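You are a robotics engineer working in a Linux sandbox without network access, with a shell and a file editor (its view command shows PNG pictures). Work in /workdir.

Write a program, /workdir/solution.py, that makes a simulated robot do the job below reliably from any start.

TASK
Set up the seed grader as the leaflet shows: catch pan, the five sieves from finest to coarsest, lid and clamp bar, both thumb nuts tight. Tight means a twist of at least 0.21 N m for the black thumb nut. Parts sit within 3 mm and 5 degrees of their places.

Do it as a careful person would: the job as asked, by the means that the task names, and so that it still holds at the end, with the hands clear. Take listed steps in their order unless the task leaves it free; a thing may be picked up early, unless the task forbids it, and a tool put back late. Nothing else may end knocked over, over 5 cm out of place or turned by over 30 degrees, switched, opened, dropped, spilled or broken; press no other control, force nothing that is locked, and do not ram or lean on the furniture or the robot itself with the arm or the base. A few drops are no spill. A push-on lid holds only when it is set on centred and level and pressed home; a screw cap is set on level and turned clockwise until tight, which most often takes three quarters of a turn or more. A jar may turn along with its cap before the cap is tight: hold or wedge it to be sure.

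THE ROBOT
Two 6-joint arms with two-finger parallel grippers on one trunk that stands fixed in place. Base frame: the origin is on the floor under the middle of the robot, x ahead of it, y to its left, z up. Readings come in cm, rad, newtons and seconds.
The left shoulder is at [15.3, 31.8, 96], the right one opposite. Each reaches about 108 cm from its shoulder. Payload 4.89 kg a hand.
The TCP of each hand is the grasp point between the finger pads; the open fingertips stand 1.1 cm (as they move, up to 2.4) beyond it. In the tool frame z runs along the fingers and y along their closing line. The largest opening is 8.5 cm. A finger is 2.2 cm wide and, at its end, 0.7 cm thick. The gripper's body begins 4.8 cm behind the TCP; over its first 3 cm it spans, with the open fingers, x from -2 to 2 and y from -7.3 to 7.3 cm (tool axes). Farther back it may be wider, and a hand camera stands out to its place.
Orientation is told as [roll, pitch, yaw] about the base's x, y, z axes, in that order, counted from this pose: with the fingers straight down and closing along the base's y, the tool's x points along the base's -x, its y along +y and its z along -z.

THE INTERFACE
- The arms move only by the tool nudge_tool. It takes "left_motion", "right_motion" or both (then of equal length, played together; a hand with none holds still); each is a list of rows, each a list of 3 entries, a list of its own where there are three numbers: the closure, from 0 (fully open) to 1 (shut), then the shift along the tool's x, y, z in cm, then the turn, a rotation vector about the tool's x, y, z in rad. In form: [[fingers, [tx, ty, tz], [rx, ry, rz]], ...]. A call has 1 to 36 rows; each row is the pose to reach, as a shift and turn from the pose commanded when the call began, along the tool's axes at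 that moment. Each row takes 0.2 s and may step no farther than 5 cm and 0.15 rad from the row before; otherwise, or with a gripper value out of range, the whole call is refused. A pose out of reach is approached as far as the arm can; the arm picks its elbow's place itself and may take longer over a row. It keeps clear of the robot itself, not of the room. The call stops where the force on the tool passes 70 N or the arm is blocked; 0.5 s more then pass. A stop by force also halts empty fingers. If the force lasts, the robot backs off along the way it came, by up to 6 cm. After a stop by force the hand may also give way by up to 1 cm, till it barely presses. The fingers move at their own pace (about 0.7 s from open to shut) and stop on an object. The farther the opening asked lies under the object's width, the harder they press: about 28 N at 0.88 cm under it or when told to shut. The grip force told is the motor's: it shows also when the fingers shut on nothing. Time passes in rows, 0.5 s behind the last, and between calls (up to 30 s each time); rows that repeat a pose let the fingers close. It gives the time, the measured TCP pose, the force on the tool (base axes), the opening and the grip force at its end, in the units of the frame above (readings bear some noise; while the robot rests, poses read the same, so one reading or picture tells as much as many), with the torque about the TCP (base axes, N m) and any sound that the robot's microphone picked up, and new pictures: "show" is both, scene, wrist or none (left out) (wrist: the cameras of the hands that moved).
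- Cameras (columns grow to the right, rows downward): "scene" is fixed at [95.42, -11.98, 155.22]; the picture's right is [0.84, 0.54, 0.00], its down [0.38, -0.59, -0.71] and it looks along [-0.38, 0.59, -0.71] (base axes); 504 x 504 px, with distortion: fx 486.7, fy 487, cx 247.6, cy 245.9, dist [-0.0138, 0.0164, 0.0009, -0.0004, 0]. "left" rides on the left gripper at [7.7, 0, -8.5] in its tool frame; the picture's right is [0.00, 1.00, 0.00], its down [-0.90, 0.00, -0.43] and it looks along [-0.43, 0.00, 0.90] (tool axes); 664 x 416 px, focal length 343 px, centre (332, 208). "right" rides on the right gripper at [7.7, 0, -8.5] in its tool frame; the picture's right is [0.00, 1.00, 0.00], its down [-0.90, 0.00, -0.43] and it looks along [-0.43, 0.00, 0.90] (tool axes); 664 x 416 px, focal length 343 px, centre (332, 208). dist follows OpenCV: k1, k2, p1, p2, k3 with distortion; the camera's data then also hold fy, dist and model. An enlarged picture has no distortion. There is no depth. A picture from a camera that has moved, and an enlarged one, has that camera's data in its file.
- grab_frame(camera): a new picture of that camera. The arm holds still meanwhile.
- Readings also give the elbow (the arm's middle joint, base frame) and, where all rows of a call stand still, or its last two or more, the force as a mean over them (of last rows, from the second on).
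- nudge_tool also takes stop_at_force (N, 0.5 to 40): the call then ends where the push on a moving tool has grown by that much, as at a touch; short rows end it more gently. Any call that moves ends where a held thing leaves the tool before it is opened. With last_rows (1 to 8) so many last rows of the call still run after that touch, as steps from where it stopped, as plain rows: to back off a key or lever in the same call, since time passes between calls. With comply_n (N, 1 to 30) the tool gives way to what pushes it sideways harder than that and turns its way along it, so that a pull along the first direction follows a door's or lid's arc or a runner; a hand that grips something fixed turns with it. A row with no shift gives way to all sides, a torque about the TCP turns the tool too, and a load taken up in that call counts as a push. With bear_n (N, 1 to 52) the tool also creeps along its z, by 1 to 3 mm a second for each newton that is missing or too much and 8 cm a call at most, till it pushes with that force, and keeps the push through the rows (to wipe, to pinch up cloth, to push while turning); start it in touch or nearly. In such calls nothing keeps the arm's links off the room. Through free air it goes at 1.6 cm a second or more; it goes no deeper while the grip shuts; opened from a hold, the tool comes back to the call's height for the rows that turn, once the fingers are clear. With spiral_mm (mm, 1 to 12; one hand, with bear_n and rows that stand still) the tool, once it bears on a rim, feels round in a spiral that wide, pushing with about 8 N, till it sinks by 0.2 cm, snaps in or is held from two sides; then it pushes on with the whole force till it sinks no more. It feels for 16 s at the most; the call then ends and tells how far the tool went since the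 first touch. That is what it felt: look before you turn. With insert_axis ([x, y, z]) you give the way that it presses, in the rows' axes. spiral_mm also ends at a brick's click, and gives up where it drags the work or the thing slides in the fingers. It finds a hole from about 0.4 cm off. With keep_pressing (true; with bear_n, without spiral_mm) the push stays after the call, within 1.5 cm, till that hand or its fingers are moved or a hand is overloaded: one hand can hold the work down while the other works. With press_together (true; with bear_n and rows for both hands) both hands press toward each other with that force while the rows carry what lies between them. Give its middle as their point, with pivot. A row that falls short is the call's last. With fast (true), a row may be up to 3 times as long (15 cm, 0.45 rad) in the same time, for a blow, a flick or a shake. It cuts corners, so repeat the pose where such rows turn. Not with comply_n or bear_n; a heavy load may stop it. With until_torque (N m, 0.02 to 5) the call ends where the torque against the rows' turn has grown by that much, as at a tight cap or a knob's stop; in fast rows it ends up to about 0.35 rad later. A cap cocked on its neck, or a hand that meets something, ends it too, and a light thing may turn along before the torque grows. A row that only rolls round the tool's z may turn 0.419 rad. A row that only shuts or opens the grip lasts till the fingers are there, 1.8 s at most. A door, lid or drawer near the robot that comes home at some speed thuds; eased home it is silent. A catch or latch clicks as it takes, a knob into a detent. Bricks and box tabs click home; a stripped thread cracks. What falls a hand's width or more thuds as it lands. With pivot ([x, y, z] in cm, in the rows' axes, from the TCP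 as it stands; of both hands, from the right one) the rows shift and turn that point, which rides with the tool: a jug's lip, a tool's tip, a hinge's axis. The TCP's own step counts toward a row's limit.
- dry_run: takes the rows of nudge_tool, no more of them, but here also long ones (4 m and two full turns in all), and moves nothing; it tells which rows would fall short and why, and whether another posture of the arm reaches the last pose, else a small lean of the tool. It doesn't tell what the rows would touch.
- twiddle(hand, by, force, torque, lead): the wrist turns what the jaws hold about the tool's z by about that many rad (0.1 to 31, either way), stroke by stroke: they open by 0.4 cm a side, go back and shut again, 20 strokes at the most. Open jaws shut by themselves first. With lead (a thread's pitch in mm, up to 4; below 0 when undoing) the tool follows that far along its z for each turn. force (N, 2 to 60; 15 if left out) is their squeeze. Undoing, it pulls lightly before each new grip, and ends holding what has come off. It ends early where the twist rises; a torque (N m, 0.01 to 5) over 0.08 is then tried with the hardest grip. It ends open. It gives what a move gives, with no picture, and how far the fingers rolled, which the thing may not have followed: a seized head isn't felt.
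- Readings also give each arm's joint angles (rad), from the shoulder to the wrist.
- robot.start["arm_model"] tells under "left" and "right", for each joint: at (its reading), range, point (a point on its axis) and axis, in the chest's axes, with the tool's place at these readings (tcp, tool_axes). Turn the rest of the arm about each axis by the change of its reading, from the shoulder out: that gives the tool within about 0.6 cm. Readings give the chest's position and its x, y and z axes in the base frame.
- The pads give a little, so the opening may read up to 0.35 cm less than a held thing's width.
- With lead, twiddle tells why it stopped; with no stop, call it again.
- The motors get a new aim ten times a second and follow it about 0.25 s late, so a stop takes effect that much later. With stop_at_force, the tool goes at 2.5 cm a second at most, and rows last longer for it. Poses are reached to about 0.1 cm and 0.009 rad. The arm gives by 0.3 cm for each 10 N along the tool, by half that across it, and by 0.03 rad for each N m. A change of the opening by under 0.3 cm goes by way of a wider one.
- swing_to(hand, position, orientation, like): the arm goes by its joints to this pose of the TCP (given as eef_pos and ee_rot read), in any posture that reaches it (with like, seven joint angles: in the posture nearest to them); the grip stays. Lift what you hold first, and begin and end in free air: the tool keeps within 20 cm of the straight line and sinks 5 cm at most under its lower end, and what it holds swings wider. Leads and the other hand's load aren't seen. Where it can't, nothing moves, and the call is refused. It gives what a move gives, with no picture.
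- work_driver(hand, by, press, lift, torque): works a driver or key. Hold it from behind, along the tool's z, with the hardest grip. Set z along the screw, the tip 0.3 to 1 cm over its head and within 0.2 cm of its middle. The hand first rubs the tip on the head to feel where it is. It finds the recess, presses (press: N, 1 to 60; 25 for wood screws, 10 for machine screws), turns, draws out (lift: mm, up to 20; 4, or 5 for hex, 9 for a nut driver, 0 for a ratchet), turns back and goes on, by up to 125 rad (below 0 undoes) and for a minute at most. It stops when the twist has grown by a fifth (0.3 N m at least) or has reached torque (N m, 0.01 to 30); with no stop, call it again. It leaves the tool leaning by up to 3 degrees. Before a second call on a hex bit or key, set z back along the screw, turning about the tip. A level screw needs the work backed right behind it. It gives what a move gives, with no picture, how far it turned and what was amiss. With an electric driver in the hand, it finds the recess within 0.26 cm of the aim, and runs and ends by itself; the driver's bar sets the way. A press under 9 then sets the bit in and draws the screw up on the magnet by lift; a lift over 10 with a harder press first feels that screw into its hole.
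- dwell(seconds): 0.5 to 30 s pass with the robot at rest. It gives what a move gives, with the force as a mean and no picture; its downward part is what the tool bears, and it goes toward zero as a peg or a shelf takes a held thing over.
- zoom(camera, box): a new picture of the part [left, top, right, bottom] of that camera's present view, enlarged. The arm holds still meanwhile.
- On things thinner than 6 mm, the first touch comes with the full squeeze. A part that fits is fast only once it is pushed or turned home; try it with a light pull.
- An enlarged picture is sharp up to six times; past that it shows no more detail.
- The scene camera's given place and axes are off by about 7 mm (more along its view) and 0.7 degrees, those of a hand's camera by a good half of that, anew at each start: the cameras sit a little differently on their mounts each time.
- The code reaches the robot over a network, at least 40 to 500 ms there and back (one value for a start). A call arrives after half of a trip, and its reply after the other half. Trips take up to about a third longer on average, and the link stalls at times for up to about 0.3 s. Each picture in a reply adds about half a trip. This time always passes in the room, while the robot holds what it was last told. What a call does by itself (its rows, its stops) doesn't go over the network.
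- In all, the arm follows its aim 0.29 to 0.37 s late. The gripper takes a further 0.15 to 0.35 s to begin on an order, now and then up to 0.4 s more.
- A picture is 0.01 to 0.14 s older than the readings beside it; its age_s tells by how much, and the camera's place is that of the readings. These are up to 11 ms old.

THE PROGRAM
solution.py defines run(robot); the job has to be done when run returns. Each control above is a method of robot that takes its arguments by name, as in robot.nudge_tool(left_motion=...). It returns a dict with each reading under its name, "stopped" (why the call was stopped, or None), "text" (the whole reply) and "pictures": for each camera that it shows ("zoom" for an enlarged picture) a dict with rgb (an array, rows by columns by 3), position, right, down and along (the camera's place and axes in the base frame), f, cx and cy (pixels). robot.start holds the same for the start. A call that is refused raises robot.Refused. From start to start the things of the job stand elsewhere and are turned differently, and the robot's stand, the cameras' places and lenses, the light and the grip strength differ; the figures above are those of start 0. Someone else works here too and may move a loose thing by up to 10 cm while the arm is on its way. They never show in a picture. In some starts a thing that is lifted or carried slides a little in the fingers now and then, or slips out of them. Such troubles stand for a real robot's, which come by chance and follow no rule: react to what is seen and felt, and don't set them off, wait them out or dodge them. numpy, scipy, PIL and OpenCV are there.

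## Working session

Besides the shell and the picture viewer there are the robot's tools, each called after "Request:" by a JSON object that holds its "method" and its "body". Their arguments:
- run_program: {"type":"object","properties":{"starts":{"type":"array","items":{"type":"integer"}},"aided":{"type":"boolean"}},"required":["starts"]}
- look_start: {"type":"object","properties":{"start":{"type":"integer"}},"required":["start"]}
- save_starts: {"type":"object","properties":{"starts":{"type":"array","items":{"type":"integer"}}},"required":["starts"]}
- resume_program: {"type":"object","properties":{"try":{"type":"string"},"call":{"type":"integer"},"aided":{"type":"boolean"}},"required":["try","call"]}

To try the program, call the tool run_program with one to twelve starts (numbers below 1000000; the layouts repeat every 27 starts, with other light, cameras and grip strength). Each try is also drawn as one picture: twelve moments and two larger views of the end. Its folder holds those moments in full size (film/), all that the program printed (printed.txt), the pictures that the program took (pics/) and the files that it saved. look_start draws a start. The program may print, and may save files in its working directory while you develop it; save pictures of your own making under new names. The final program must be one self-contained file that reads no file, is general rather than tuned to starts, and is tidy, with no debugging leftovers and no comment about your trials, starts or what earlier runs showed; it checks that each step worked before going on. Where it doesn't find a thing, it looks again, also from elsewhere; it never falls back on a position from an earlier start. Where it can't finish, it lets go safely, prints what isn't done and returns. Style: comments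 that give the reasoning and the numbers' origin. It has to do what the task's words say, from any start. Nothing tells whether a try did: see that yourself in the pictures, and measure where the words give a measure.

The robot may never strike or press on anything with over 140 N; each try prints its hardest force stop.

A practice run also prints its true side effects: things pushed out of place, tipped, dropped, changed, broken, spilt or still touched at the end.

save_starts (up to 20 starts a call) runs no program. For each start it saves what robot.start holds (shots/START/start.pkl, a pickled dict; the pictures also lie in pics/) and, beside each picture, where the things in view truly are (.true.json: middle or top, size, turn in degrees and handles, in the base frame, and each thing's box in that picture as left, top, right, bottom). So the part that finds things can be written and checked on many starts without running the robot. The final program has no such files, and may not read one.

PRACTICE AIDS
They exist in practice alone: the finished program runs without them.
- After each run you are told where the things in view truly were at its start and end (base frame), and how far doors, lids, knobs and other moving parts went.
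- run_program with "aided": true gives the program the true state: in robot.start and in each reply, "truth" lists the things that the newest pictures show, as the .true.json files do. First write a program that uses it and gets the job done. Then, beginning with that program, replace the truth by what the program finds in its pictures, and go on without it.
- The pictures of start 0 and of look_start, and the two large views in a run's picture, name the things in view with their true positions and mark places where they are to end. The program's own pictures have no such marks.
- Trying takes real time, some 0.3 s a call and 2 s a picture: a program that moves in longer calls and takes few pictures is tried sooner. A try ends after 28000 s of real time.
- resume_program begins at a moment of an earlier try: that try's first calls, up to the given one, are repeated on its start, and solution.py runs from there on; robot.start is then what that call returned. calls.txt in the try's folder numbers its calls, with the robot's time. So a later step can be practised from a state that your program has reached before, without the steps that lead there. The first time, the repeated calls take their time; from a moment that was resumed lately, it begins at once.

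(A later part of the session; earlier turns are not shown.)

```bash
cd /workdir && ls . src dev && cat build.sh && cat src/10_head.py src/20_kin.py
```

```text
.:
__pycache__
build.sh
dev
pics
runs
shots
solution.py
src
start0

dev:
a.txt
b.txt
base0.py
col.pkl
common.py
data.py
data_run.py
debug.py
det.pkl
extra.py
feas.py
feas2.py
leaf.pkl
lib.py
m0.png
m1.png
m2.png
mech.py
mech_run.py
mech_run2.py
mech_run3.py
mock.py
mont.py
mounts.pkl
one.py
rep_run.py
show.sh
src_v1
stub.py
t.png
t.py
t2.png
t_cal.py
t_col.py
t_col2.py
t_det.py
t_det2.py
t_det3.py
t_dim.py
t_h.py
t_h2.py
t_id.py
t_int.py
t_leaf.py
t_leaf2.py
t_plan.py
t_plan2.py
t_show.py
tile.py

src:
10_head.py
20_kin.py
30_hand.py
40_plan.py
50_see.py
60_find.py
70_eyes.py
80_job.py
#!/bin/sh
cd /workdir; if [ "$1" = final ]; then cat src/*.py > solution.py; else cat src/*.py dev/debug.py $1 > solution.py; fi; python3 -m py_compile solution.py; python3 -m pyflakes solution.py 2>/dev/null | head; wc -l solution.py
"""Sets up the seed grader: catch pan, five sieves, lid, clamp bar and two thumb nuts.

Lengths are in cm, angles in rad, forces in N.  A pose is [x, y, z, roll, pitch, yaw] of the
TCP, as the robot reads it.  Pitch leans the hand about the fingers' closing line, so the pads
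stay upright and a part can be held level by a leaning hand.  That matters, because the stand
is often too far away for a hand that points straight down.
"""
from collections import namedtuple
from functools import lru_cache
from itertools import combinations

import cv2
import numpy as np
from scipy.optimize import least_squares
from scipy.sparse.csgraph import dijkstra
from scipy.spatial.transform import Rotation

# ------------------------------------------------------------------------------------------
# The grader's sizes, measured in enlarged pictures and by touch
# ------------------------------------------------------------------------------------------
TABLE = 74.0                    # height of the bench top
BASE_HALF = (8.5, 5.75)         # the stand's base, along and across the line of its rods
BASE_TOP = TABLE + 4.4
ROD_OFFSET = 6.2                # from the stand's middle; the bar's holes match
ROD_RADIUS = 0.6
ROD_TOP = TABLE + 25.2
THREAD_RADIUS, THREAD_LENGTH = 0.4, 2.5
THREAD_START = ROD_TOP - 0.65   # a nut slides down this far before its thread takes
NUT_HOME = TABLE + 23.75        # and is tight here, on the bar
BAR_HALF = (7.8, 1.3)
LEAFLET_WIDTH, LEAFLET_HEIGHT, LEAFLET_LEAN = 42.0, 26.5, 0.52
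NESTING = 0.6                   # a sieve's foot goes this deep into the dish below

# radius: half the outline; width: where it is gripped; low: the pads stay this far above the
# part's underside, clear of the bench, of the rim it nests in, or of the lid's plate.
Shape = namedtuple('Shape', 'radius height width low')
DISH = Shape(3.9, 3.2, 7.8, 0.95)
LID = Shape(3.9, 2.4, 2.7, 1.1)
BAR = Shape(7.9, 1.2, 2.6, 0.2)
NUT = Shape(1.6, 1.9, 3.2, 0.5)
STAND = Shape(10.3, 5.0, 11.5, 0.0)

# In the leaflet's order; the meshes are 0.5, 1, 2, 3 and 5 mm.  level: the height of the seated
# part's underside; rod: which rod it goes on, 0 for the middle.
Part = namedtuple('Part', 'shape level rod')
PARTS = {name: Part(DISH, BASE_TOP + index * (DISH.height - NESTING), 0)
         for index, name in enumerate(('catch pan', 'blue sieve', 'green sieve', 'yellow sieve',
                                       'orange sieve', 'red sieve'))}
PARTS.update({'lid': Part(LID, TABLE + 20.0, 0), 'clamp bar': Part(BAR, TABLE + 22.6, 0),
              'first nut': Part(NUT, THREAD_START, 1), 'second nut': Part(NUT, THREAD_START, -1)})
NUTS = [name for name, part in PARTS.items() if part.shape is NUT]

HOVER = 1.2                     # a part is brought in this high, in case it slides in the fingers
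LOOK_LIFT = 6.5                 # a part is looked at from this far above its holding pose

UP = np.array([0.0, 0.0, 1.0])


class Trouble(Exception):
    """A step did not work out; the message says what was seen or felt."""


def heading(angle):
    """Level unit vector(s) at that angle from the base's x."""
    angle = np.asarray(angle, float)
    return np.stack([np.cos(angle), np.sin(angle), np.zeros_like(angle)], -1)


def wrap(angle, period=2 * np.pi):
    return (angle + period / 2) % period - period / 2


def norm(v):
    return np.linalg.norm(v, axis=-1)


def unit(v):
    return v / np.maximum(norm(v), 1e-9)[..., None]


def dot(a, b):
    return (a * b).sum(-1)


def turned(vector):
    return Rotation.from_rotvec(vector).as_matrix()


def grid(*axes):
    """All combinations of the given values, one to a row."""
    return np.stack(np.meshgrid(*axes, indexing='ij'), -1).reshape(-1, len(axes)).astype(float)


# ------------------------------------------------------------------------------------------
# The robot's shape and reach
# ------------------------------------------------------------------------------------------
# Link lengths as robot.start["arm_model"] gives them.
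SIDES = {'left': 1.0, 'right': -1.0}
UPPER_ARM, FOREARM, WRIST_ASIDE, WRIST_LINK, WRIST_TO_TCP = 42.5, 39.2, 13.4, 10.0, 24.2
ROLL_LIMIT = 2.93               # the last joint stops at 3.05
SPARE_REACH = 0.35              # keeps the elbow bent by 0.18 rad, off its singular posture
FULL_GAP = 8.5
FINGERS_DOWN = np.diag([-1.0, 1.0, -1.0])


def shoulder(side):
    return np.array([6.0, 42.0 * SIDES[side], 96.0])


def parking(side):
    """Where an idle hand waits: drawn in before its shoulder, higher than all on the bench."""
    return np.append(shoulder(side) + (38.0, 0.0, 16.0), np.zeros(3))


def tool_axes(poses):
    """The tool's x, y and z as columns."""
    return Rotation.from_euler('xyz', np.asarray(poses)[..., 3:]).as_matrix() @ FINGERS_DOWN


def shifted(poses, by):
    by = np.asarray(by, float)
    return np.asarray(poses, float) + np.concatenate([by, np.zeros_like(by)], -1)


Posture = namedtuple('Posture', 'spare roll yaw joints')


def posture(side, poses):
    """Inverse kinematics with the elbow up and the wrist outward, as the arms stand at first.

    Gives the reach to spare, the last joint's angle, the yaw counted on the way that this
    joint can go, and the corners of the arm from the elbow to the tool's flange.
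    """
    poses = np.atleast_2d(poses)
    sign, origin, axes = SIDES[side], shoulder(side), tool_axes(poses)
    tool_x, tool_z = axes[:, :, 0], axes[:, :, 2]
    wrist = poses[:, :3] - WRIST_TO_TCP * tool_z - origin
    pan = (np.arctan2(wrist[:, 1], wrist[:, 0])
           + sign * np.arcsin(np.minimum(WRIST_ASIDE / norm(wrist[:, :2]), 1.0)))
    ahead, aside = heading(pan), heading(pan + np.pi / 2)
    link = unit(np.cross(tool_z, aside))
    bend = wrist - WRIST_LINK * link
    out, up = dot(bend, ahead), bend[:, 2]
    span = np.hypot(out, up)
    rise = np.arctan2(up, out) + np.arccos(np.clip(
        (UPPER_ARM ** 2 + span ** 2 - FOREARM ** 2) / (2 * UPPER_ARM * span), -1, 1))
    elbow = UPPER_ARM * (np.cos(rise)[:, None] * ahead + np.sin(rise)[:, None] * UP)
    roll = np.arctan2(dot(np.cross(link, tool_x), tool_z), -dot(link, tool_x))
    # The joint housings stand out 2 cm beyond the points where their axes cross.
    joints = np.stack([elbow, bend + sign * WRIST_ASIDE * aside,
                       bend + sign * (WRIST_ASIDE + 2) * aside, bend, bend - 2 * link,
                       wrist + link, wrist + 10 * tool_z], 1) + origin
    # Nearer than 22 cm to the shoulder's axis the hand would meet the upper arm.
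    spare = np.minimum(UPPER_ARM + FOREARM - span, out - 22.0)
    return Posture(spare, roll, pan + roll + wrap(poses[:, 5] - pan - roll), joints)


def linkage_angle(gap):
    """The fingers swing on 5.75 cm links; this gives tips 1.1 to 2.4 cm beyond the TCP."""
    return np.arccos((gap / 2 - 0.57) / 5.75)


def fingertip(gap):
    return 5.75 * np.sin(linkage_angle(gap)) - 3.31


def balls(centres, radius):
    centres = np.reshape(centres, (-1, 3))
    return np.column_stack([centres, np.full(len(centres), radius)])


@lru_cache(maxsize=None)
def gripper_balls(gap):
    """The gripper as balls (x, y, z, radius) in the tool frame, drawn from its pictures."""
    y, tip, swing = gap / 2, fingertip(gap), linkage_angle(gap) - 1.005
    crank = (3.06 + 3.18 * np.cos(swing), -8.31 + 3.18 * np.sin(swing))
    members = [((y + 0.35, tip - 0.35), (y + 0.35, tip - 3.4), 0.75, 0.35),    # pad
               ((y + 1.0, tip - 1.0), (y + 2.8, tip - 4.8), 0.4, 0.35),        # its back
               ((y + 2.55, tip - 5.05), crank, 0.8, 0.65),                     # outer link
               ((y + 0.75, tip - 4.4), (1.3, -7.7), 1.35, 0.65)]               # inner link
    parts = [balls(np.linspace((sx * x, sy * a[0], a[1]), (sx * x, sy * b[0], b[1]), 7), radius)
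             for a, b, x, radius in members for sx in (-1, 1) for sy in (-1, 1)]
    parts += [balls(grid([0], [-3.6, -1.2, 1.2, 3.6], [-8.0]), 1.7),           # body
              balls(grid([0], [-1, 1], [-6.3]), 1.6),
              balls(grid([0], [0], [-10.8, -13.0]), 3.9),
              balls(grid([-4.5], [-0.9, 0.9], [-11.3, -10.1, -9.0]), 1.2),     # box on its back
              balls(grid([8.1], [-0.5, 0.5], [-9.9]), 1.9),                    # camera
              balls([(4.5, 0, -11.7), (6.0, 0, -11.0)], 1.1)]                  # its stalk
    return np.vstack(parts)


def part_balls(shape, at, axes):
    """A part's outer wall as balls, given the middle of its underside and its axes."""
    if shape is BAR:
        centres = grid(np.linspace(-7.3, 7.3, 15), [-0.8, 0.8], [0.6])
    else:
        rim = heading(np.arange(24) * np.pi / 12) * (shape.radius - 0.55)
        centres = np.vstack([rim + z * UP for z in np.linspace(0.6, shape.height - 0.6, 3)])
    return balls(at + centres @ axes.T, 0.65)


def robot_balls(side, poses, tool):
    """Centres (poses x balls x 3) and radii of an arm that carries the balls `tool`."""
    poses = np.atleast_2d(poses)
    joints = posture(side, poses).joints
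    arm = np.concatenate([np.linspace(joints[:, i], joints[:, i + 1], count + 1, axis=1)[:, 1:]
                          for i, count in enumerate((12, 1, 5, 1, 4, 3))], 1)
    hand = poses[:, None, :3] + tool[:, :3] @ tool_axes(poses).transpose(0, 2, 1)
    # The links are 4 to 4.4 cm in radius; the rest covers the arm model's 0.6 cm.
    radii = np.concatenate([np.full(arm.shape[1] - 3, 5.2), np.full(3, 4.2), tool[:, 3]])
    return np.concatenate([arm, hand], 1), radii


class Room:
    """What an arm has to keep clear of, as upright cylinders and boxes."""

    def __init__(self):
        self.cylinders, self.boxes = [], []

    def add_cylinder(self, at, radius, top, bottom=TABLE):
        self.cylinders.append((at[0], at[1], radius, top, bottom))

    def add_box(self, centre, axes, half):
        self.boxes.append(tuple(np.asarray(a, np.float32) for a in (centre, axes, half)))

    def add_block(self, at, yaw, half, top, bottom=TABLE):
        self.add_box((at[0], at[1], (top + bottom) / 2), turned(yaw * UP),
                     (*half, (top - bottom) / 2))

    def distance(self, points):
        """From each point to the nearest obstacle; 0 within one."""
        points = np.asarray(points, np.float32)
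        x, y, z = np.moveaxis(points, -1, 0).copy()
        least = np.full(x.shape, 1e4, np.float32)
        for cx, cy, radius, top, bottom in np.array(self.cylinders, np.float32):
            beside = np.maximum(np.sqrt((x - cx) ** 2 + (y - cy) ** 2) - radius, 0)
            beyond = np.maximum(np.maximum(z - top, bottom - z), 0)
            least = np.minimum(least, beside ** 2 + beyond ** 2)
        for centre, axes, half in self.boxes:
            least = np.minimum(least, sum(
                np.maximum(abs(x * a[0] + y * a[1] + z * a[2] - centre @ a) - h, 0) ** 2
                for a, h in zip(axes.T, half)))
        return np.sqrt(least)

    def clearance(self, side, poses, tool):
        """Free room round the arm at each pose; -9 where it can't take the pose."""
        poses = np.atleast_2d(poses)
        arm = posture(side, poses)
        can = (arm.spare > SPARE_REACH) & (abs(arm.roll) < ROLL_LIMIT)
        result = np.full(len(poses), -9.0)
        if can.any():
            centres, radii = robot_balls(side, poses[can], tool)
            # The bench's height is well known, so the fingertips may come close to it.
            over_bench = 10 * (centres[..., 2] - radii - TABLE)
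            other_hand = norm(centres[..., :2] - parking(side)[:2] * (1, -1)) - 14.0
            free = np.minimum(self.distance(centres), other_hand) - radii
            result[can] = np.minimum(free, over_bench).min(1)
        return result


# ------------------------------------------------------------------------------------------
# Ways through the room
# ------------------------------------------------------------------------------------------
FREE = 1.5                      # clearance of quick moves; tighter places are crept through
OPEN_AIR = 2.6                  # more than the gripper has anywhere between the rods
CRUISE = TABLE + 9.0            # lowest TCP on a way: what it holds passes over small things
POSE_WEIGHTS = np.array([1, 1, 1, 15, 15, 6.0])     # cm that a rad counts for in a way's length


def between(a, b, step, turn):
    """Poses from a (left out) to b, at most `step` and `turn` apart."""
    count = max(norm(b[:3] - a[:3]) / step, abs(b[3:] - a[3:]).sum() / turn, 1)
    return np.linspace(a, b, int(np.ceil(count)) + 1)[1:]


def way_out(clearance, pose):
    """Corners of a way from a tight place, such as between the rods, to open air, or None.

    Straight rays are sent out, in place and turn at once, as far as the room gets no tighter.
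    If none gets out, new rays start from the most promising ends.
    """
    here = clearance(pose)[0]
    if here >= OPEN_AIR:
        return [pose]
    random = np.random.default_rng(0)
    for least in (min(here - 0.1, 1.2), min(here - 0.15, 0.7), min(here - 0.2, 0.3)):
        ways = [[pose]]
        for _ in range(6):
            parent = random.integers(len(ways), size=300)
            ends = np.array([way[-1] for way in ways])[parent]
            steps = random.normal(size=ends.shape) * random.choice([0.1, 1], ends.shape)
            steps[:, 2], steps[:, 3], steps[0] = abs(steps[:, 2]), 0, (0, 0, 1, 0, 0, 0)
            steps = 0.6 * unit(steps) / POSE_WEIGHTS
            alive, merit = np.arange(len(ends)), np.full(len(ends), -np.inf)
            while len(alive):
                room = clearance(ends[alive] + steps[alive])
                alive, room = alive[room >= least], room[room >= least]
                ends[alive] += steps[alive]
                if (room >= OPEN_AIR).any():
                    best = alive[room.argmax()]
                    return ways[parent[best]] + [ends[best]]
                gone = norm((ends[alive] - pose) * POSE_WEIGHTS)
                merit[alive] = room + 0.15 * gone
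                alive = alive[gone < 35]
            ways = [ways[parent[i]] + [ends[i]] for i in np.argsort(-merit)[:25]]
    return None


def find_way(side, clearance, start, goal, toll):
    """Corners of a short free way between two poses in free air, or None.

    A lazy roadmap: the cheapest chain through some trial poses is checked, its first blocked
    leg is struck out, and so on.  `toll` gives the cost of a cm at each place.
    """
    random = np.random.default_rng(0)
    for count, spread in ((60, 7.0), (160, 14.0)):
        lifts = [shifted(end, up * UP + back * unit((shoulder(side) - end[:3]) * (1, 1, 0)))
                 for end in (start, goal) for up in (0, 4, 9, 16, 24) for back in (0, 8, 16)
                 if up or back]
        trials = start + random.random((count, 1)) * (goal - start)
        trials += random.normal(size=(count, 6)) * spread * (1, 1, 1, 0, 0.02, 0.03)
        trials = np.vstack([lifts, trials])
        trials[:, 2] = np.maximum(trials[:, 2], CRUISE)
        nodes = np.vstack([start, goal, trials[clearance(trials) >= FREE + 0.5]])
        nodes[:, 5] = posture(side, nodes).yaw
        legs = nodes[None] - nodes[:, None]
        tolls = np.mean([toll(nodes[:, None, :3] + t * legs[..., :3]) for t in (0.2, 0.5, 0.8)], 0)
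        cost = norm(legs * POSE_WEIGHTS) * tolls + 3.0
        free = set()
        for _ in range(1200):
            total, before = dijkstra(cost, indices=0, return_predecessors=True)
            if not np.isfinite(total[1]):
                break
            chain = [1]
            while chain[0]:
                chain.insert(0, before[chain[0]])
            for a, b in zip(chain, chain[1:]):
                if (a, b) not in free:
                    if clearance(between(nodes[a], nodes[b], 1.5, 0.08)).min() < FREE - 0.1:
                        cost[a, b] = cost[b, a] = np.inf
                        break
                    free.add((a, b))
            else:
                return list(nodes[chain[1:]])
    return None
```

```bash
cd /workdir && cat src/30_hand.py src/40_plan.py
```

```text
# ------------------------------------------------------------------------------------------
# Moving one hand
# ------------------------------------------------------------------------------------------
# A part in the fingers: the middle of its underside and its axes, in the tool frame.
Load = namedtuple('Load', 'name at axes')

# How a part is held: by which hand, at what pitch, and how far the TCP is ahead of and above the
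# middle of its underside.
Grip = namedtuple('Grip', 'side pitch offset height')


class Slip(Trouble):
    def __init__(self, name, at):
        super().__init__(f'the {name} slipped out of the fingers')
        self.name, self.at = name, at


class Hand:
    """One arm.  Rows count from the commanded pose, so that pose is kept in `aim`.

    The true pose strays from the aim while the arm moves: by 0.05 cm when it creeps, by up to
    0.5 cm when it is quick.  So every move that has to be exact ends in slow rows.
    """

    def __init__(self, robot, side):
        self.robot, self.side = robot, side
        self.reply = robot.start
        self.aim = self.pose
        self.opening = FULL_GAP
        self.load = None

    def read(self, name):
        return np.array(self.reply[f'{self.side}_{name}'], float)

    @property
    def pose(self):
        pose = np.concatenate([self.read('eef_pos'), self.read('ee_rot')])
        pose[5] = posture(self.side, pose).yaw[0]
        return pose

    @property
    def gap(self):
        return float(self.read('finger_gap'))

    def balls(self):
        """The gripper and what it holds, in the tool frame."""
        if self.load is None:
            return gripper_balls(self.opening)
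        shape = PARTS[self.load.name].shape
        return np.vstack([gripper_balls(shape.width), part_balls(shape, *self.load[1:])])

    def note_load(self, name, at, axes):
        tool = tool_axes(self.pose)
        self.load = Load(name, (at - self.pose[:3]) @ tool, tool.T @ axes)

    def load_at(self, pose):
        """Where the load is, and its axes, with the hand at that pose."""
        return pose[:3] + tool_axes(pose) @ self.load.at, tool_axes(pose) @ self.load.axes

    def bringing(self, at, yaw):
        """The pose that has the load level at `at`."""
        up = FINGERS_DOWN @ self.load.axes[:, 2]
        pose = np.array([0, 0, 0, 0, -np.arctan2(up[0], up[2]), yaw])
        return shifted(pose, at - self.load_at(pose)[0])

    def grip(self):
        pose = self.bringing(np.zeros(3), 0.0)
        return Grip(self.side, pose[4], pose[0], pose[2])

    def play(self, poses, **options):
        """Runs the poses as rows; tells why the robot stopped early, or None."""
        for part in np.array_split(np.array(poses), np.ceil(len(poses) / 36)):
            axes = tool_axes(self.aim)
            shifts = (part[:, :3] - self.aim[:3]) @ axes
            turns = Rotation.from_matrix(axes.T @ tool_axes(part)).as_rotvec()
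            closure = float(np.clip(1 - self.opening / FULL_GAP, 0, 1))
            rows = [[closure, shift.tolist(), turn.tolist()] for shift, turn in zip(shifts, turns)]
            self.reply = self.robot.nudge_tool(**{f'{self.side}_motion': rows}, **options)
            why = self.reply['stopped']
            if why is None:
                self.aim = part[-1].copy()
            elif "row's line" in why:
                # After a stop that was asked for, the aim is that point of the way which the
                # tool got to.  After any other it is the measured pose.
                ends = np.vstack([self.aim, part])
                way = np.linspace(ends[:-1], ends[1:], 100).reshape(-1, 6)
                self.aim = way[norm((way - self.pose) * POSE_WEIGHTS).argmin()]
            else:
                self.aim = self.pose
            if self.load and self.gap < PARTS[self.load.name].shape.width - 0.5:
                slip, self.load = Slip(self.load.name, self.load_at(self.pose)[0]), None
                raise slip
            if why:
                return why
        return None

    def rest(self, rows=1):
        self.play([self.aim] * rows)

    def twist(self):
        """How hard the hand turns what it holds, clockwise seen from above, in N m."""
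        return self.read('wrist_torque')[2]

    def ease(self):
        """Gives way till nothing pushes; the arm yields 0.015 cm to the newton, 0.03 lengthwise."""
        if norm(self.read('force')) > 2:
            self.rest(2)
            tool = tool_axes(self.aim)
            give = tool @ (self.read('force') @ tool * (0.015, 0.015, 0.03))
            self.play([shifted(self.aim, give.clip(-0.5, 0.5))])

    def fingers(self, opening):
        self.opening = min(opening, FULL_GAP)
        self.rest()

    def glide(self, goal):
        """A quick straight move through free air that starts and ends gently."""
        count = len(between(self.aim, goal, 1.9, 0.085)) + 1
        eased = (1 - np.cos(np.linspace(0, np.pi, count + 1)[1:])) / 2
        why = self.play(self.aim + eased[:, None] * (goal - self.aim))
        if why:
            raise Trouble(f'the {self.side} arm was {why}')

    def creep(self, goal, force, step=0.4):
        """A slow straight move that ends at a push of `force`; tells whether it did."""
        goal = np.append(goal[:5], self.aim[5] + wrap(goal[5] - self.aim[5]))
        poses = between(self.aim, goal, step, 0.06)
        if self.play(poses, stop_at_force=force):
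            return True
        # The commanded pose is never told, so the record of it would drift without this.
        self.aim = (self.aim + self.pose) / 2
        return False

    def creep_to_height(self, height, force, step=0.4):
        return self.creep(shifted(self.aim, (height - self.aim[2]) * UP), force, step)


# ------------------------------------------------------------------------------------------
# The bench as far as it is known, and how to take hold of what lies on it
# ------------------------------------------------------------------------------------------
# Where a part lies or is to go: the middle of its underside, and its heading.
Place = namedtuple('Place', 'at yaw')

# Below -30 degrees the camera, then under the hand, would sweep things off the bench.
PITCHES = np.radians([-30, -25, -20, *range(-16, 17, 2), 20, 25, 30, 35, 40, 45, 50])


def open_gap(shape):
    """Opening for taking a part or letting it go: 0.7 cm to spare a side, if there is that."""
    return min(shape.width + 1.4, FULL_GAP)


def grip_height(shape, pitch):
    """The TCP's height above a part's underside that puts the pads' lowest corner at `low`."""
    return shape.low + fingertip(shape.width) * np.cos(pitch) + 0.95 * abs(np.sin(pitch))


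def holding(at, pitch, offset, height, yaw):
    """Pose(s) of a hand that holds a part level at `at`."""
    pitch, offset, height, yaw = np.broadcast_arrays(pitch, offset, height, yaw)
    tcp = at + offset[..., None] * heading(yaw) + height[..., None] * UP
    return np.concatenate([tcp, np.stack([0 * pitch, pitch, yaw], -1)], -1)


def yaws_at(shape, place, step):
    """The pads must lie along the bar's sides; round parts may be taken from any side."""
    if shape is BAR:
        return place.yaw + np.array([0, np.pi])
    return np.radians(np.arange(0, 360, step))


def merits(room, side, shape, poses, lifts):
    """How good these holding poses are: mostly their clearance, up to 1.5 cm.

    The hand also has to rise from them by each of `lifts`.  A stretched arm and a wrist near
    its stop count against a pose, as they leave no room for corrections.
    """
    flat = poses.reshape(-1, 6)
    merit = np.full(len(flat), 1.5)
    for lift in lifts:
        good = merit > 0
        if good.any():
            merit[good] = np.minimum(merit[good], room.clearance(
                side, shifted(flat[good], lift * UP), gripper_balls(open_gap(shape))))
    arm = posture(side, shifted(flat, max(lifts) * UP))
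    ease = (1 - 0.12 * np.clip(2.5 - arm.spare, 0, 3) - 0.01 * abs(arm.roll)
            - 0.5 * np.maximum(abs(arm.roll) - 2.6, 0) - 0.1 * abs(flat[:, 4]))
    return np.where(merit > 0, merit * ease, -1.0).reshape(poses.shape[:-1])


def longest_stroke(merit):
    """Count and last index of the longest run of usable yaws, which go once round."""
    best, run = (0, 0), 0
    for index, usable in enumerate(np.tile(merit > 0.45, 2)):
        run = run + 1 if usable else 0
        best = max(best, (min(run, len(merit)), index % len(merit)))
    return best


class Site:
    """A place to take a part from or to bring it to, with the room that a hand has there.

    depth: how far the part goes into a rim or down a rod; lifts: the lowest and highest that the
    hand gets there, counted from its holding pose; step: degrees between the yaws tried.
    """

    def __init__(self, room, shape, place, depth, lifts, step, screwed=False):
        self.room, self.shape, self.place, self.depth = room, shape, place, depth
        self.lifts, self.step, self.screwed = lifts, step, screwed

    def rate(self, grips):
        """The merit of each grip at its best yaw; a nut also needs a good stroke to be turned."""
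        yaws = yaws_at(self.shape, self.place, self.step)
        result = np.zeros(len(grips))
        for side in SIDES:
            mine = [i for i, grip in enumerate(grips) if grip.side == side]
            if not mine:
                continue
            poses = holding(self.place.at, *np.array([grips[i][1:] for i in mine]).T[..., None], yaws)
            merit = merits(self.room, side, self.shape, poses, self.lifts)
            result[mine] = merit.max(1)
            if self.screwed:
                stroke = np.array([longest_stroke(row)[0] - 1 for row in merit]) * self.step
                result[mine] = np.minimum(stroke / 115, 1) * 1.5 - 0.5 * abs(poses[:, 0, 4])
        return result

    def options(self, grip):
        poses = holding(self.place.at, *grip[1:], yaws_at(self.shape, self.place, 2))
        poses[:, 5] = posture(grip.side, poses).yaw
        return poses, merits(self.room, grip.side, self.shape, poses, self.lifts)

    def pose(self, grip, near_yaw):
        """The best holding pose for this grip; of equally good ones that nearest `near_yaw`."""
        poses, merit = self.options(grip)
        best = (merit - 0.02 * abs(poses[:, 5] - near_yaw)).argmax()
        if merit[best] <= 0:
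            raise Trouble(f'the {grip.side} hand has no room at {self.place.at.round(1)}')
        return poses[best]

    def stroke(self, grip):
        """The pose from which a nut can be turned clockwise farthest, and how far that is."""
        poses, merit = self.options(grip)
        count, last = longest_stroke(merit)
        if count < 15:
            raise Trouble(f'the {grip.side} hand has no room to turn the nut')
        whole = np.radians(2 * (count - 1))
        angle = min(whole, 4.0)
        return poses[last] - (0, 0, 0, 0, 0, (whole - angle) / 2), angle


def grips_for(shape):
    offsets = (-3.0, 0.0, 3.0) if shape is BAR else (0.0,)
    return [Grip(side, pitch, offset, grip_height(shape, pitch))
            for side in SIDES for pitch in PITCHES for offset in offsets]


def best_grip(grips, here, there):
    """Merit and grip that suit two sites best, given their ratings.

    Off its middle the bar is held less surely.  With the camera under a leaning hand, the held
    part is seen edge on.
    """
    merit = 0.85 * np.minimum(here, there) + 0.15 * np.maximum(here, there)
    merit -= [0.06 * abs(grip.offset) + 0.5 * max(-0.25 - grip.pitch, 0) for grip in grips]
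    merit[np.minimum(here, there) <= 0] = -1
    return merit.max(), grips[merit.argmax()]


class Bench:
    """Where everything is, as last seen."""

    def __init__(self):
        self.stand = None           # Place
        self.loose = {}             # name: Place, of the parts that lie on the bench
        self.fitted = {}            # name: height of the underside, of the parts on the stand
        self.tall = []              # the box round the leaflet, once it is found
        self.area = []              # outline of where things were found: surely bench top

    def rod(self, which):
        return self.stand.at * (1, 1, 0) + which * ROD_OFFSET * heading(self.stand.yaw)

    def seat(self, name):
        """Where the part is, or is to be put, on the stand."""
        part = PARTS[name]
        return Place(self.rod(part.rod) + self.fitted.get(name, part.level) * UP, self.stand.yaw)

    def room(self, without=(), stack=True):
        room = Room()
        if not len(self.area):      # till the bench has been looked over, the leaflet may be anywhere
            room.add_cylinder((0, 0), 200.0, TABLE + LEAFLET_HEIGHT)
        if self.stand is None:
            return room
        # The pads come within 0.95 cm of the base by design; 0.5 cm less keeps that from
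        # hiding how near they are to the rods.
        room.add_block(*self.stand, BASE_HALF, BASE_TOP if stack else BASE_TOP - 0.5)
        for which in (-1, 1):
            room.add_cylinder(self.rod(which), ROD_RADIUS, ROD_TOP - THREAD_LENGTH)
            if which not in without:
                room.add_cylinder(self.rod(which), THREAD_RADIUS, ROD_TOP)
        places = dict(self.loose)
        if stack:
            places.update({name: self.seat(name) for name in self.fitted})
        for name, (at, yaw) in places.items():
            shape = PARTS[name].shape
            if name in without:
                continue
            if shape is BAR:
                room.add_block(at, yaw, BAR_HALF, at[2] + shape.height, at[2])
            else:
                room.add_cylinder(at, shape.radius, at[2] + shape.height, at[2])
        for box in self.tall:
            room.add_box(*box)
        return room

    def widen_area(self):
        points = [*self.area, *(place.at[:2] for place in (self.stand, *self.loose.values()))]
        self.area = cv2.convexHull(np.float32(points))[:, 0].astype(float)

    def inset(self, points):
        """How far within the known bench area the points lie."""
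        edges = np.roll(self.area, -1, 0) - self.area
        inward = unit(np.stack([-edges[:, 1], edges[:, 0]], -1))
        return (points[..., :2] @ inward.T - dot(self.area, inward)).min(-1)

    def carrying_toll(self, points):
        """A part is best carried low and over the bench, where a slip does least harm."""
        return 1 + (points[..., 2] - CRUISE).clip(0) / 10 + (-self.inset(points)).clip(0, 6)

    def site_on_bench(self, name, place, step=8):
        return Site(self.room([name]), PARTS[name].shape, place, 0.0, (0, LOOK_LIFT), step)

    def site_on_stand(self, name):
        part, seat = PARTS[name], self.seat(name)
        depth = ROD_TOP - part.level if part.shape in (BAR, NUT) else NESTING
        if part.shape is not NUT:
            return Site(self.room([name], stack=False), part.shape, seat, depth,
                        (0, depth + HOVER), 2)
        screwed = name in self.fitted
        return Site(self.room([part.rod, name, 'clamp bar']), NUT, seat, depth,
                    (screwed * (NUT_HOME - seat.at[2]), depth + HOVER), 6, screwed)

    def free_spots(self, name):
        """Up to 14 places, well apart, where the part could be put down with room round it."""
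        low, high = self.area.min(0), self.area.max(0)
        points = grid(np.arange(low[0], high[0]), np.arange(low[1], high[1]), [TABLE])
        space = np.minimum(self.room([name]).distance(points) - PARTS[name].shape.radius, 5)
        space = np.minimum(space, self.inset(points)) - 0.02 * norm(points - self.stand.at)
        spots = []
        while len(spots) < 14 and space.max() > 0.5:
            spots.append(points[space.argmax()])
            space[norm(points - spots[-1]) < 5] = 0
        yaws = np.arange(6) * np.pi / 6 if PARTS[name].shape is BAR else [0.0]
        return [Place(at, yaw) for at in spots for yaw in yaws]

    def plan(self, name, relay_cost):
        """The grip for the part's next move, and a spot to put it down at, if it needs one.

        Where no grip suits both its place on the bench and its seat, the part goes to a spot
        from which it can be taken anew, by the other hand or at another pitch.
        """
        grips = grips_for(PARTS[name].shape)
        start = self.loose[name]
        here = self.site_on_bench(name, start).rate(grips)
        there = self.site_on_stand(name).rate(grips)
        merit, grip = best_grip(grips, here, there)
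        best = (merit, grip, None)
        bound = min(best_grip(grips, site, np.full(len(grips), 1.5))[0] for site in (here, there))
        if merit < bound - relay_cost:
            for spot in self.free_spots(name):
                midway = self.site_on_bench(name, spot, 16).rate(grips)
                first, grip = best_grip(grips, here, midway)
                second = best_grip(grips, midway, there)[0]
                detour = (norm(spot.at - start.at) + norm(spot.at - self.stand.at)
                          - norm(start.at - self.stand.at))
                merit = 0.9 * min(first, second) + 0.1 * max(first, second)
                merit -= relay_cost + 0.003 * detour
                if min(first, second) > 0 and merit > best[0]:
                    best = (merit, grip, spot)
        if best[0] <= -1:
            raise Trouble(f'no hand can get at the {name}')
        return best[1:]
```

```bash
cd /workdir && cat src/70_eyes.py
```

```text
# ------------------------------------------------------------------------------------------
# Keeping track of the bench
# ------------------------------------------------------------------------------------------
SPREAD = 60.0                   # parts are sought this far from the stand; no arm gets farther
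CLOSE_UP_SUPPORT = 0.33         # enough to know a part by, where it is expected
CAMERA = np.array([7.7, 0.0, -8.5])                     # in the tool frame
GAZE = np.array([-np.sin(0.3), 0.0, np.cos(0.3)])       # the middle of what the fingers leave free


def viewpoints(room, side, target, distance, lowest, count):
    """Free poses with the TCP above `lowest` that look at `target`, from sides well apart."""
    poses = grid([0], [0], [0], [0], np.radians(np.arange(-30, 51, 5)),
                 np.radians(np.arange(0, 360, 10)))
    poses[:, :3] = target - tool_axes(poses) @ (CAMERA + distance * GAZE)
    poses[:, 2] = np.maximum(poses[:, 2], lowest)
    poses = poses[room.clearance(side, poses, gripper_balls(FULL_GAP)) > OPEN_AIR]
    if not len(poses):
        return []
    poses[:, 5] = posture(side, poses).yaw
    spread = min(np.ptp(poses[:, 5]), 3.6) / max(count - 1, 1)
    wanted = np.mean([poses[:, 5].min(), poses[:, 5].max()])
    wanted = wanted + spread * (np.arange(count) - (count - 1) / 2)
    return [poses[(abs(poses[:, 5] - yaw) + abs(poses[:, 4])).argmin()] for yaw in wanted]


def best_agreed(sightings):
    """The sightings round the place that has most support, the nearest camera's first.

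    Before its mount is measured, the scene camera may put a thing 4 cm off.
    """
    groups = [[other for other in sightings if norm(other.at - seen.at) < 4.5]
              for seen in sightings]
    group = max(groups, key=lambda group: sum(seen.support ** 2 for seen in group), default=[])
    return sorted(group, key=lambda seen: norm(seen.view.eye - seen.at))


class Eyes:
    """Takes pictures and enters what they show in the bench's record."""

    def __init__(self, robot, hands, bench):
        self.robot, self.hands, self.bench = robot, hands, bench
        self.mounts = {}            # camera: its shift and turn from the given place

    def view(self, camera, box=None):
        if box is None:
            picture = self.robot.grab_frame(camera=camera)['pictures'][camera]
        else:
            picture = self.robot.zoom(camera=camera, box=box)['pictures']['zoom']
        arms = [robot_balls(side, hand.aim, gripper_balls(min(round(hand.gap, 1), FULL_GAP)))
                for side, hand in self.hands.items()]
        body = np.vstack([np.column_stack([centres[0], radii]) for centres, radii in arms])
        return View(camera, picture, body, self.mounts.get(camera, np.zeros(6)))

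    def bench_view(self, camera, box=None):
        """A view in which the parts on the stand count as being in the way."""
        view = self.view(camera, box)
        seats = {name: self.bench.seat(name) for name in self.bench.fitted}
        view.hide([part_balls(shape_of(name), at, turned(yaw * UP))
                   for name, (at, yaw) in seats.items()])
        return view

    def scene_views(self):
        """The scene in four overlapping enlargements, which are sharper and undistorted."""
        height, width = self.robot.start['pictures']['scene']['rgb'].shape[:2]
        return [self.bench_view('scene', [x * width // 9, y * height // 9,
                                          (x + 5) * width // 9, (y + 5) * height // 9])
                for x in (0, 4) for y in (0, 4)]

    def on_the_bench(self):
        """The names of the parts that ought to lie on the bench."""
        held = [hand.load.name for hand in self.hands.values() if hand.load]
        return [name for name in PARTS if name not in self.bench.fitted and name not in held]

    def believable(self, name, seen):
        """False for a part that would be in the stand, far off, or drawn on the leaflet."""
        stand = self.bench.stand
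        for centre, axes, half in self.bench.tall:
            sight = (np.linspace(seen.view.eye, seen.at, 60) - centre) @ axes
            if (abs(sight) < half).all(1).any():
                return False
        return norm(seen.at - stand.at) < SPREAD and not overlap(name, seen.at, 'stand', stand)

    def take_stock(self, views, found):
        """Works out the cameras' mounts and all places from the things found in the views."""
        sightings = {'stand': best_agreed([seen for what, seen in found if what == 'stand'])}
        self.bench.stand = place_of(sightings['stand'][0])
        for name in self.on_the_bench():
            taken = {other: place_of(row[0]) for other, row in sightings.items() if row}
            sightings[name] = best_agreed([
                seen for what, seen in found if what == kind(name) and self.believable(name, seen)
                and all(norm(seen.at - place.at) > 4.5 for other, place in taken.items()
                        if kind(other) == what)])
        for reach in (1.0, 0.4, None):
            mounts, places = reconcile({name: row for name, row in sightings.items() if row})
            if reach:
                sightings = {name: list(filter(None, (confirm(view, name, place, reach)
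                                                      for view in views)))
                             for name, place in places.items()}
                if not sightings['stand']:
                    raise Trouble('the pictures disagree on where the stand is')
        self.mounts.update(mounts)
        self.bench.stand, self.bench.loose = places.pop('stand'), places
        if not self.bench.tall:
            self.bench.tall = list(filter(None, [find_leaflet(views)]))
        for name in list(places):
            if not any(self.believable(name, seen) for seen in sightings[name]):
                del places[name]
        self.bench.widen_area()

    def notice(self, view):
        """Enters the parts that a view shows, moved or not, and gives their names."""
        loose, shown = self.bench.loose, []
        for name, place in loose.items():
            seen = confirm(view, name, place, 0.7)
            if seen:
                loose[name] = place_of(seen)
                shown.append(name)
        for what, seen in identify(view):
            names = [name for name in self.on_the_bench()
                     if kind(name) == what and name not in shown]
            if names and self.believable(what, seen) and not any(
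                    overlap(what, seen.at, other, loose[other]) for other in shown):
                # Of two nuts it is the one that lay near, or else the one that is missing.
                name = min(names, key=lambda n: norm(loose[n].at - seen.at) if n in loose else 12)
                loose[name] = place_of(seen)
                shown.append(name)
        return shown

    def take_in_hand(self, hand, name, place):
        """Notes how the fingers have shut on a part that still stands; False if it isn't there.

        Its height is known at this moment, so one picture tells the rest to 0.05 cm.
        """
        shape = shape_of(name)
        axes = turned(hand.aim[5] * UP)
        seen = fit(self.view(hand.side), shape, place.at, axes, on_bench(shape, 0.6))
        if seen is None or seen.support < CLOSE_UP_SUPPORT:
            return False
        hand.note_load(name, seen.at, axes)
        return True

    def load_has_slid(self, hand):
        """Sees whether the load has slid or tipped between the pads, and if so notes how.

        From so near, a move along the line of sight is only known to 0.2 cm.  So the record
        stands unless the picture clearly speaks against it.
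        """
        name, shape = hand.load.name, shape_of(hand.load.name)
        view, (at, axes) = self.view(hand.side), hand.load_at(hand.pose)
        ways = np.kron(np.eye(2), turned(hand.aim[5] * UP).T)[[0, 1, 2, 4]]
        fits = [fit(view, shape, at, axes, ways * np.array(reach)[:, None])
                for reach in ((0.1, 0.12, 0.1, 0.015), (0.5, 0.12, 1.3, 0.25))]
        still, slid = (seen.support if seen else 0 for seen in fits)
        if max(still, slid) < CLOSE_UP_SUPPORT:
            raise Trouble(f'the {name} does not show in the fingers as it should')
        if slid < still + 0.1:
            return False
        hand.note_load(name, fits[1].at, fits[1].axes)
        return True

    def off_its_seat(self, view, name):
        """How far a part on the stand is seen to be from its seat; None if it doesn't show."""
        shape, (at, yaw) = shape_of(name), self.bench.seat(name)
        seen = fit(view, shape, at, turned(yaw * UP), on_bench(shape, 0.6))
        return seen.at - at if seen and seen.support > CLOSE_UP_SUPPORT else None
```

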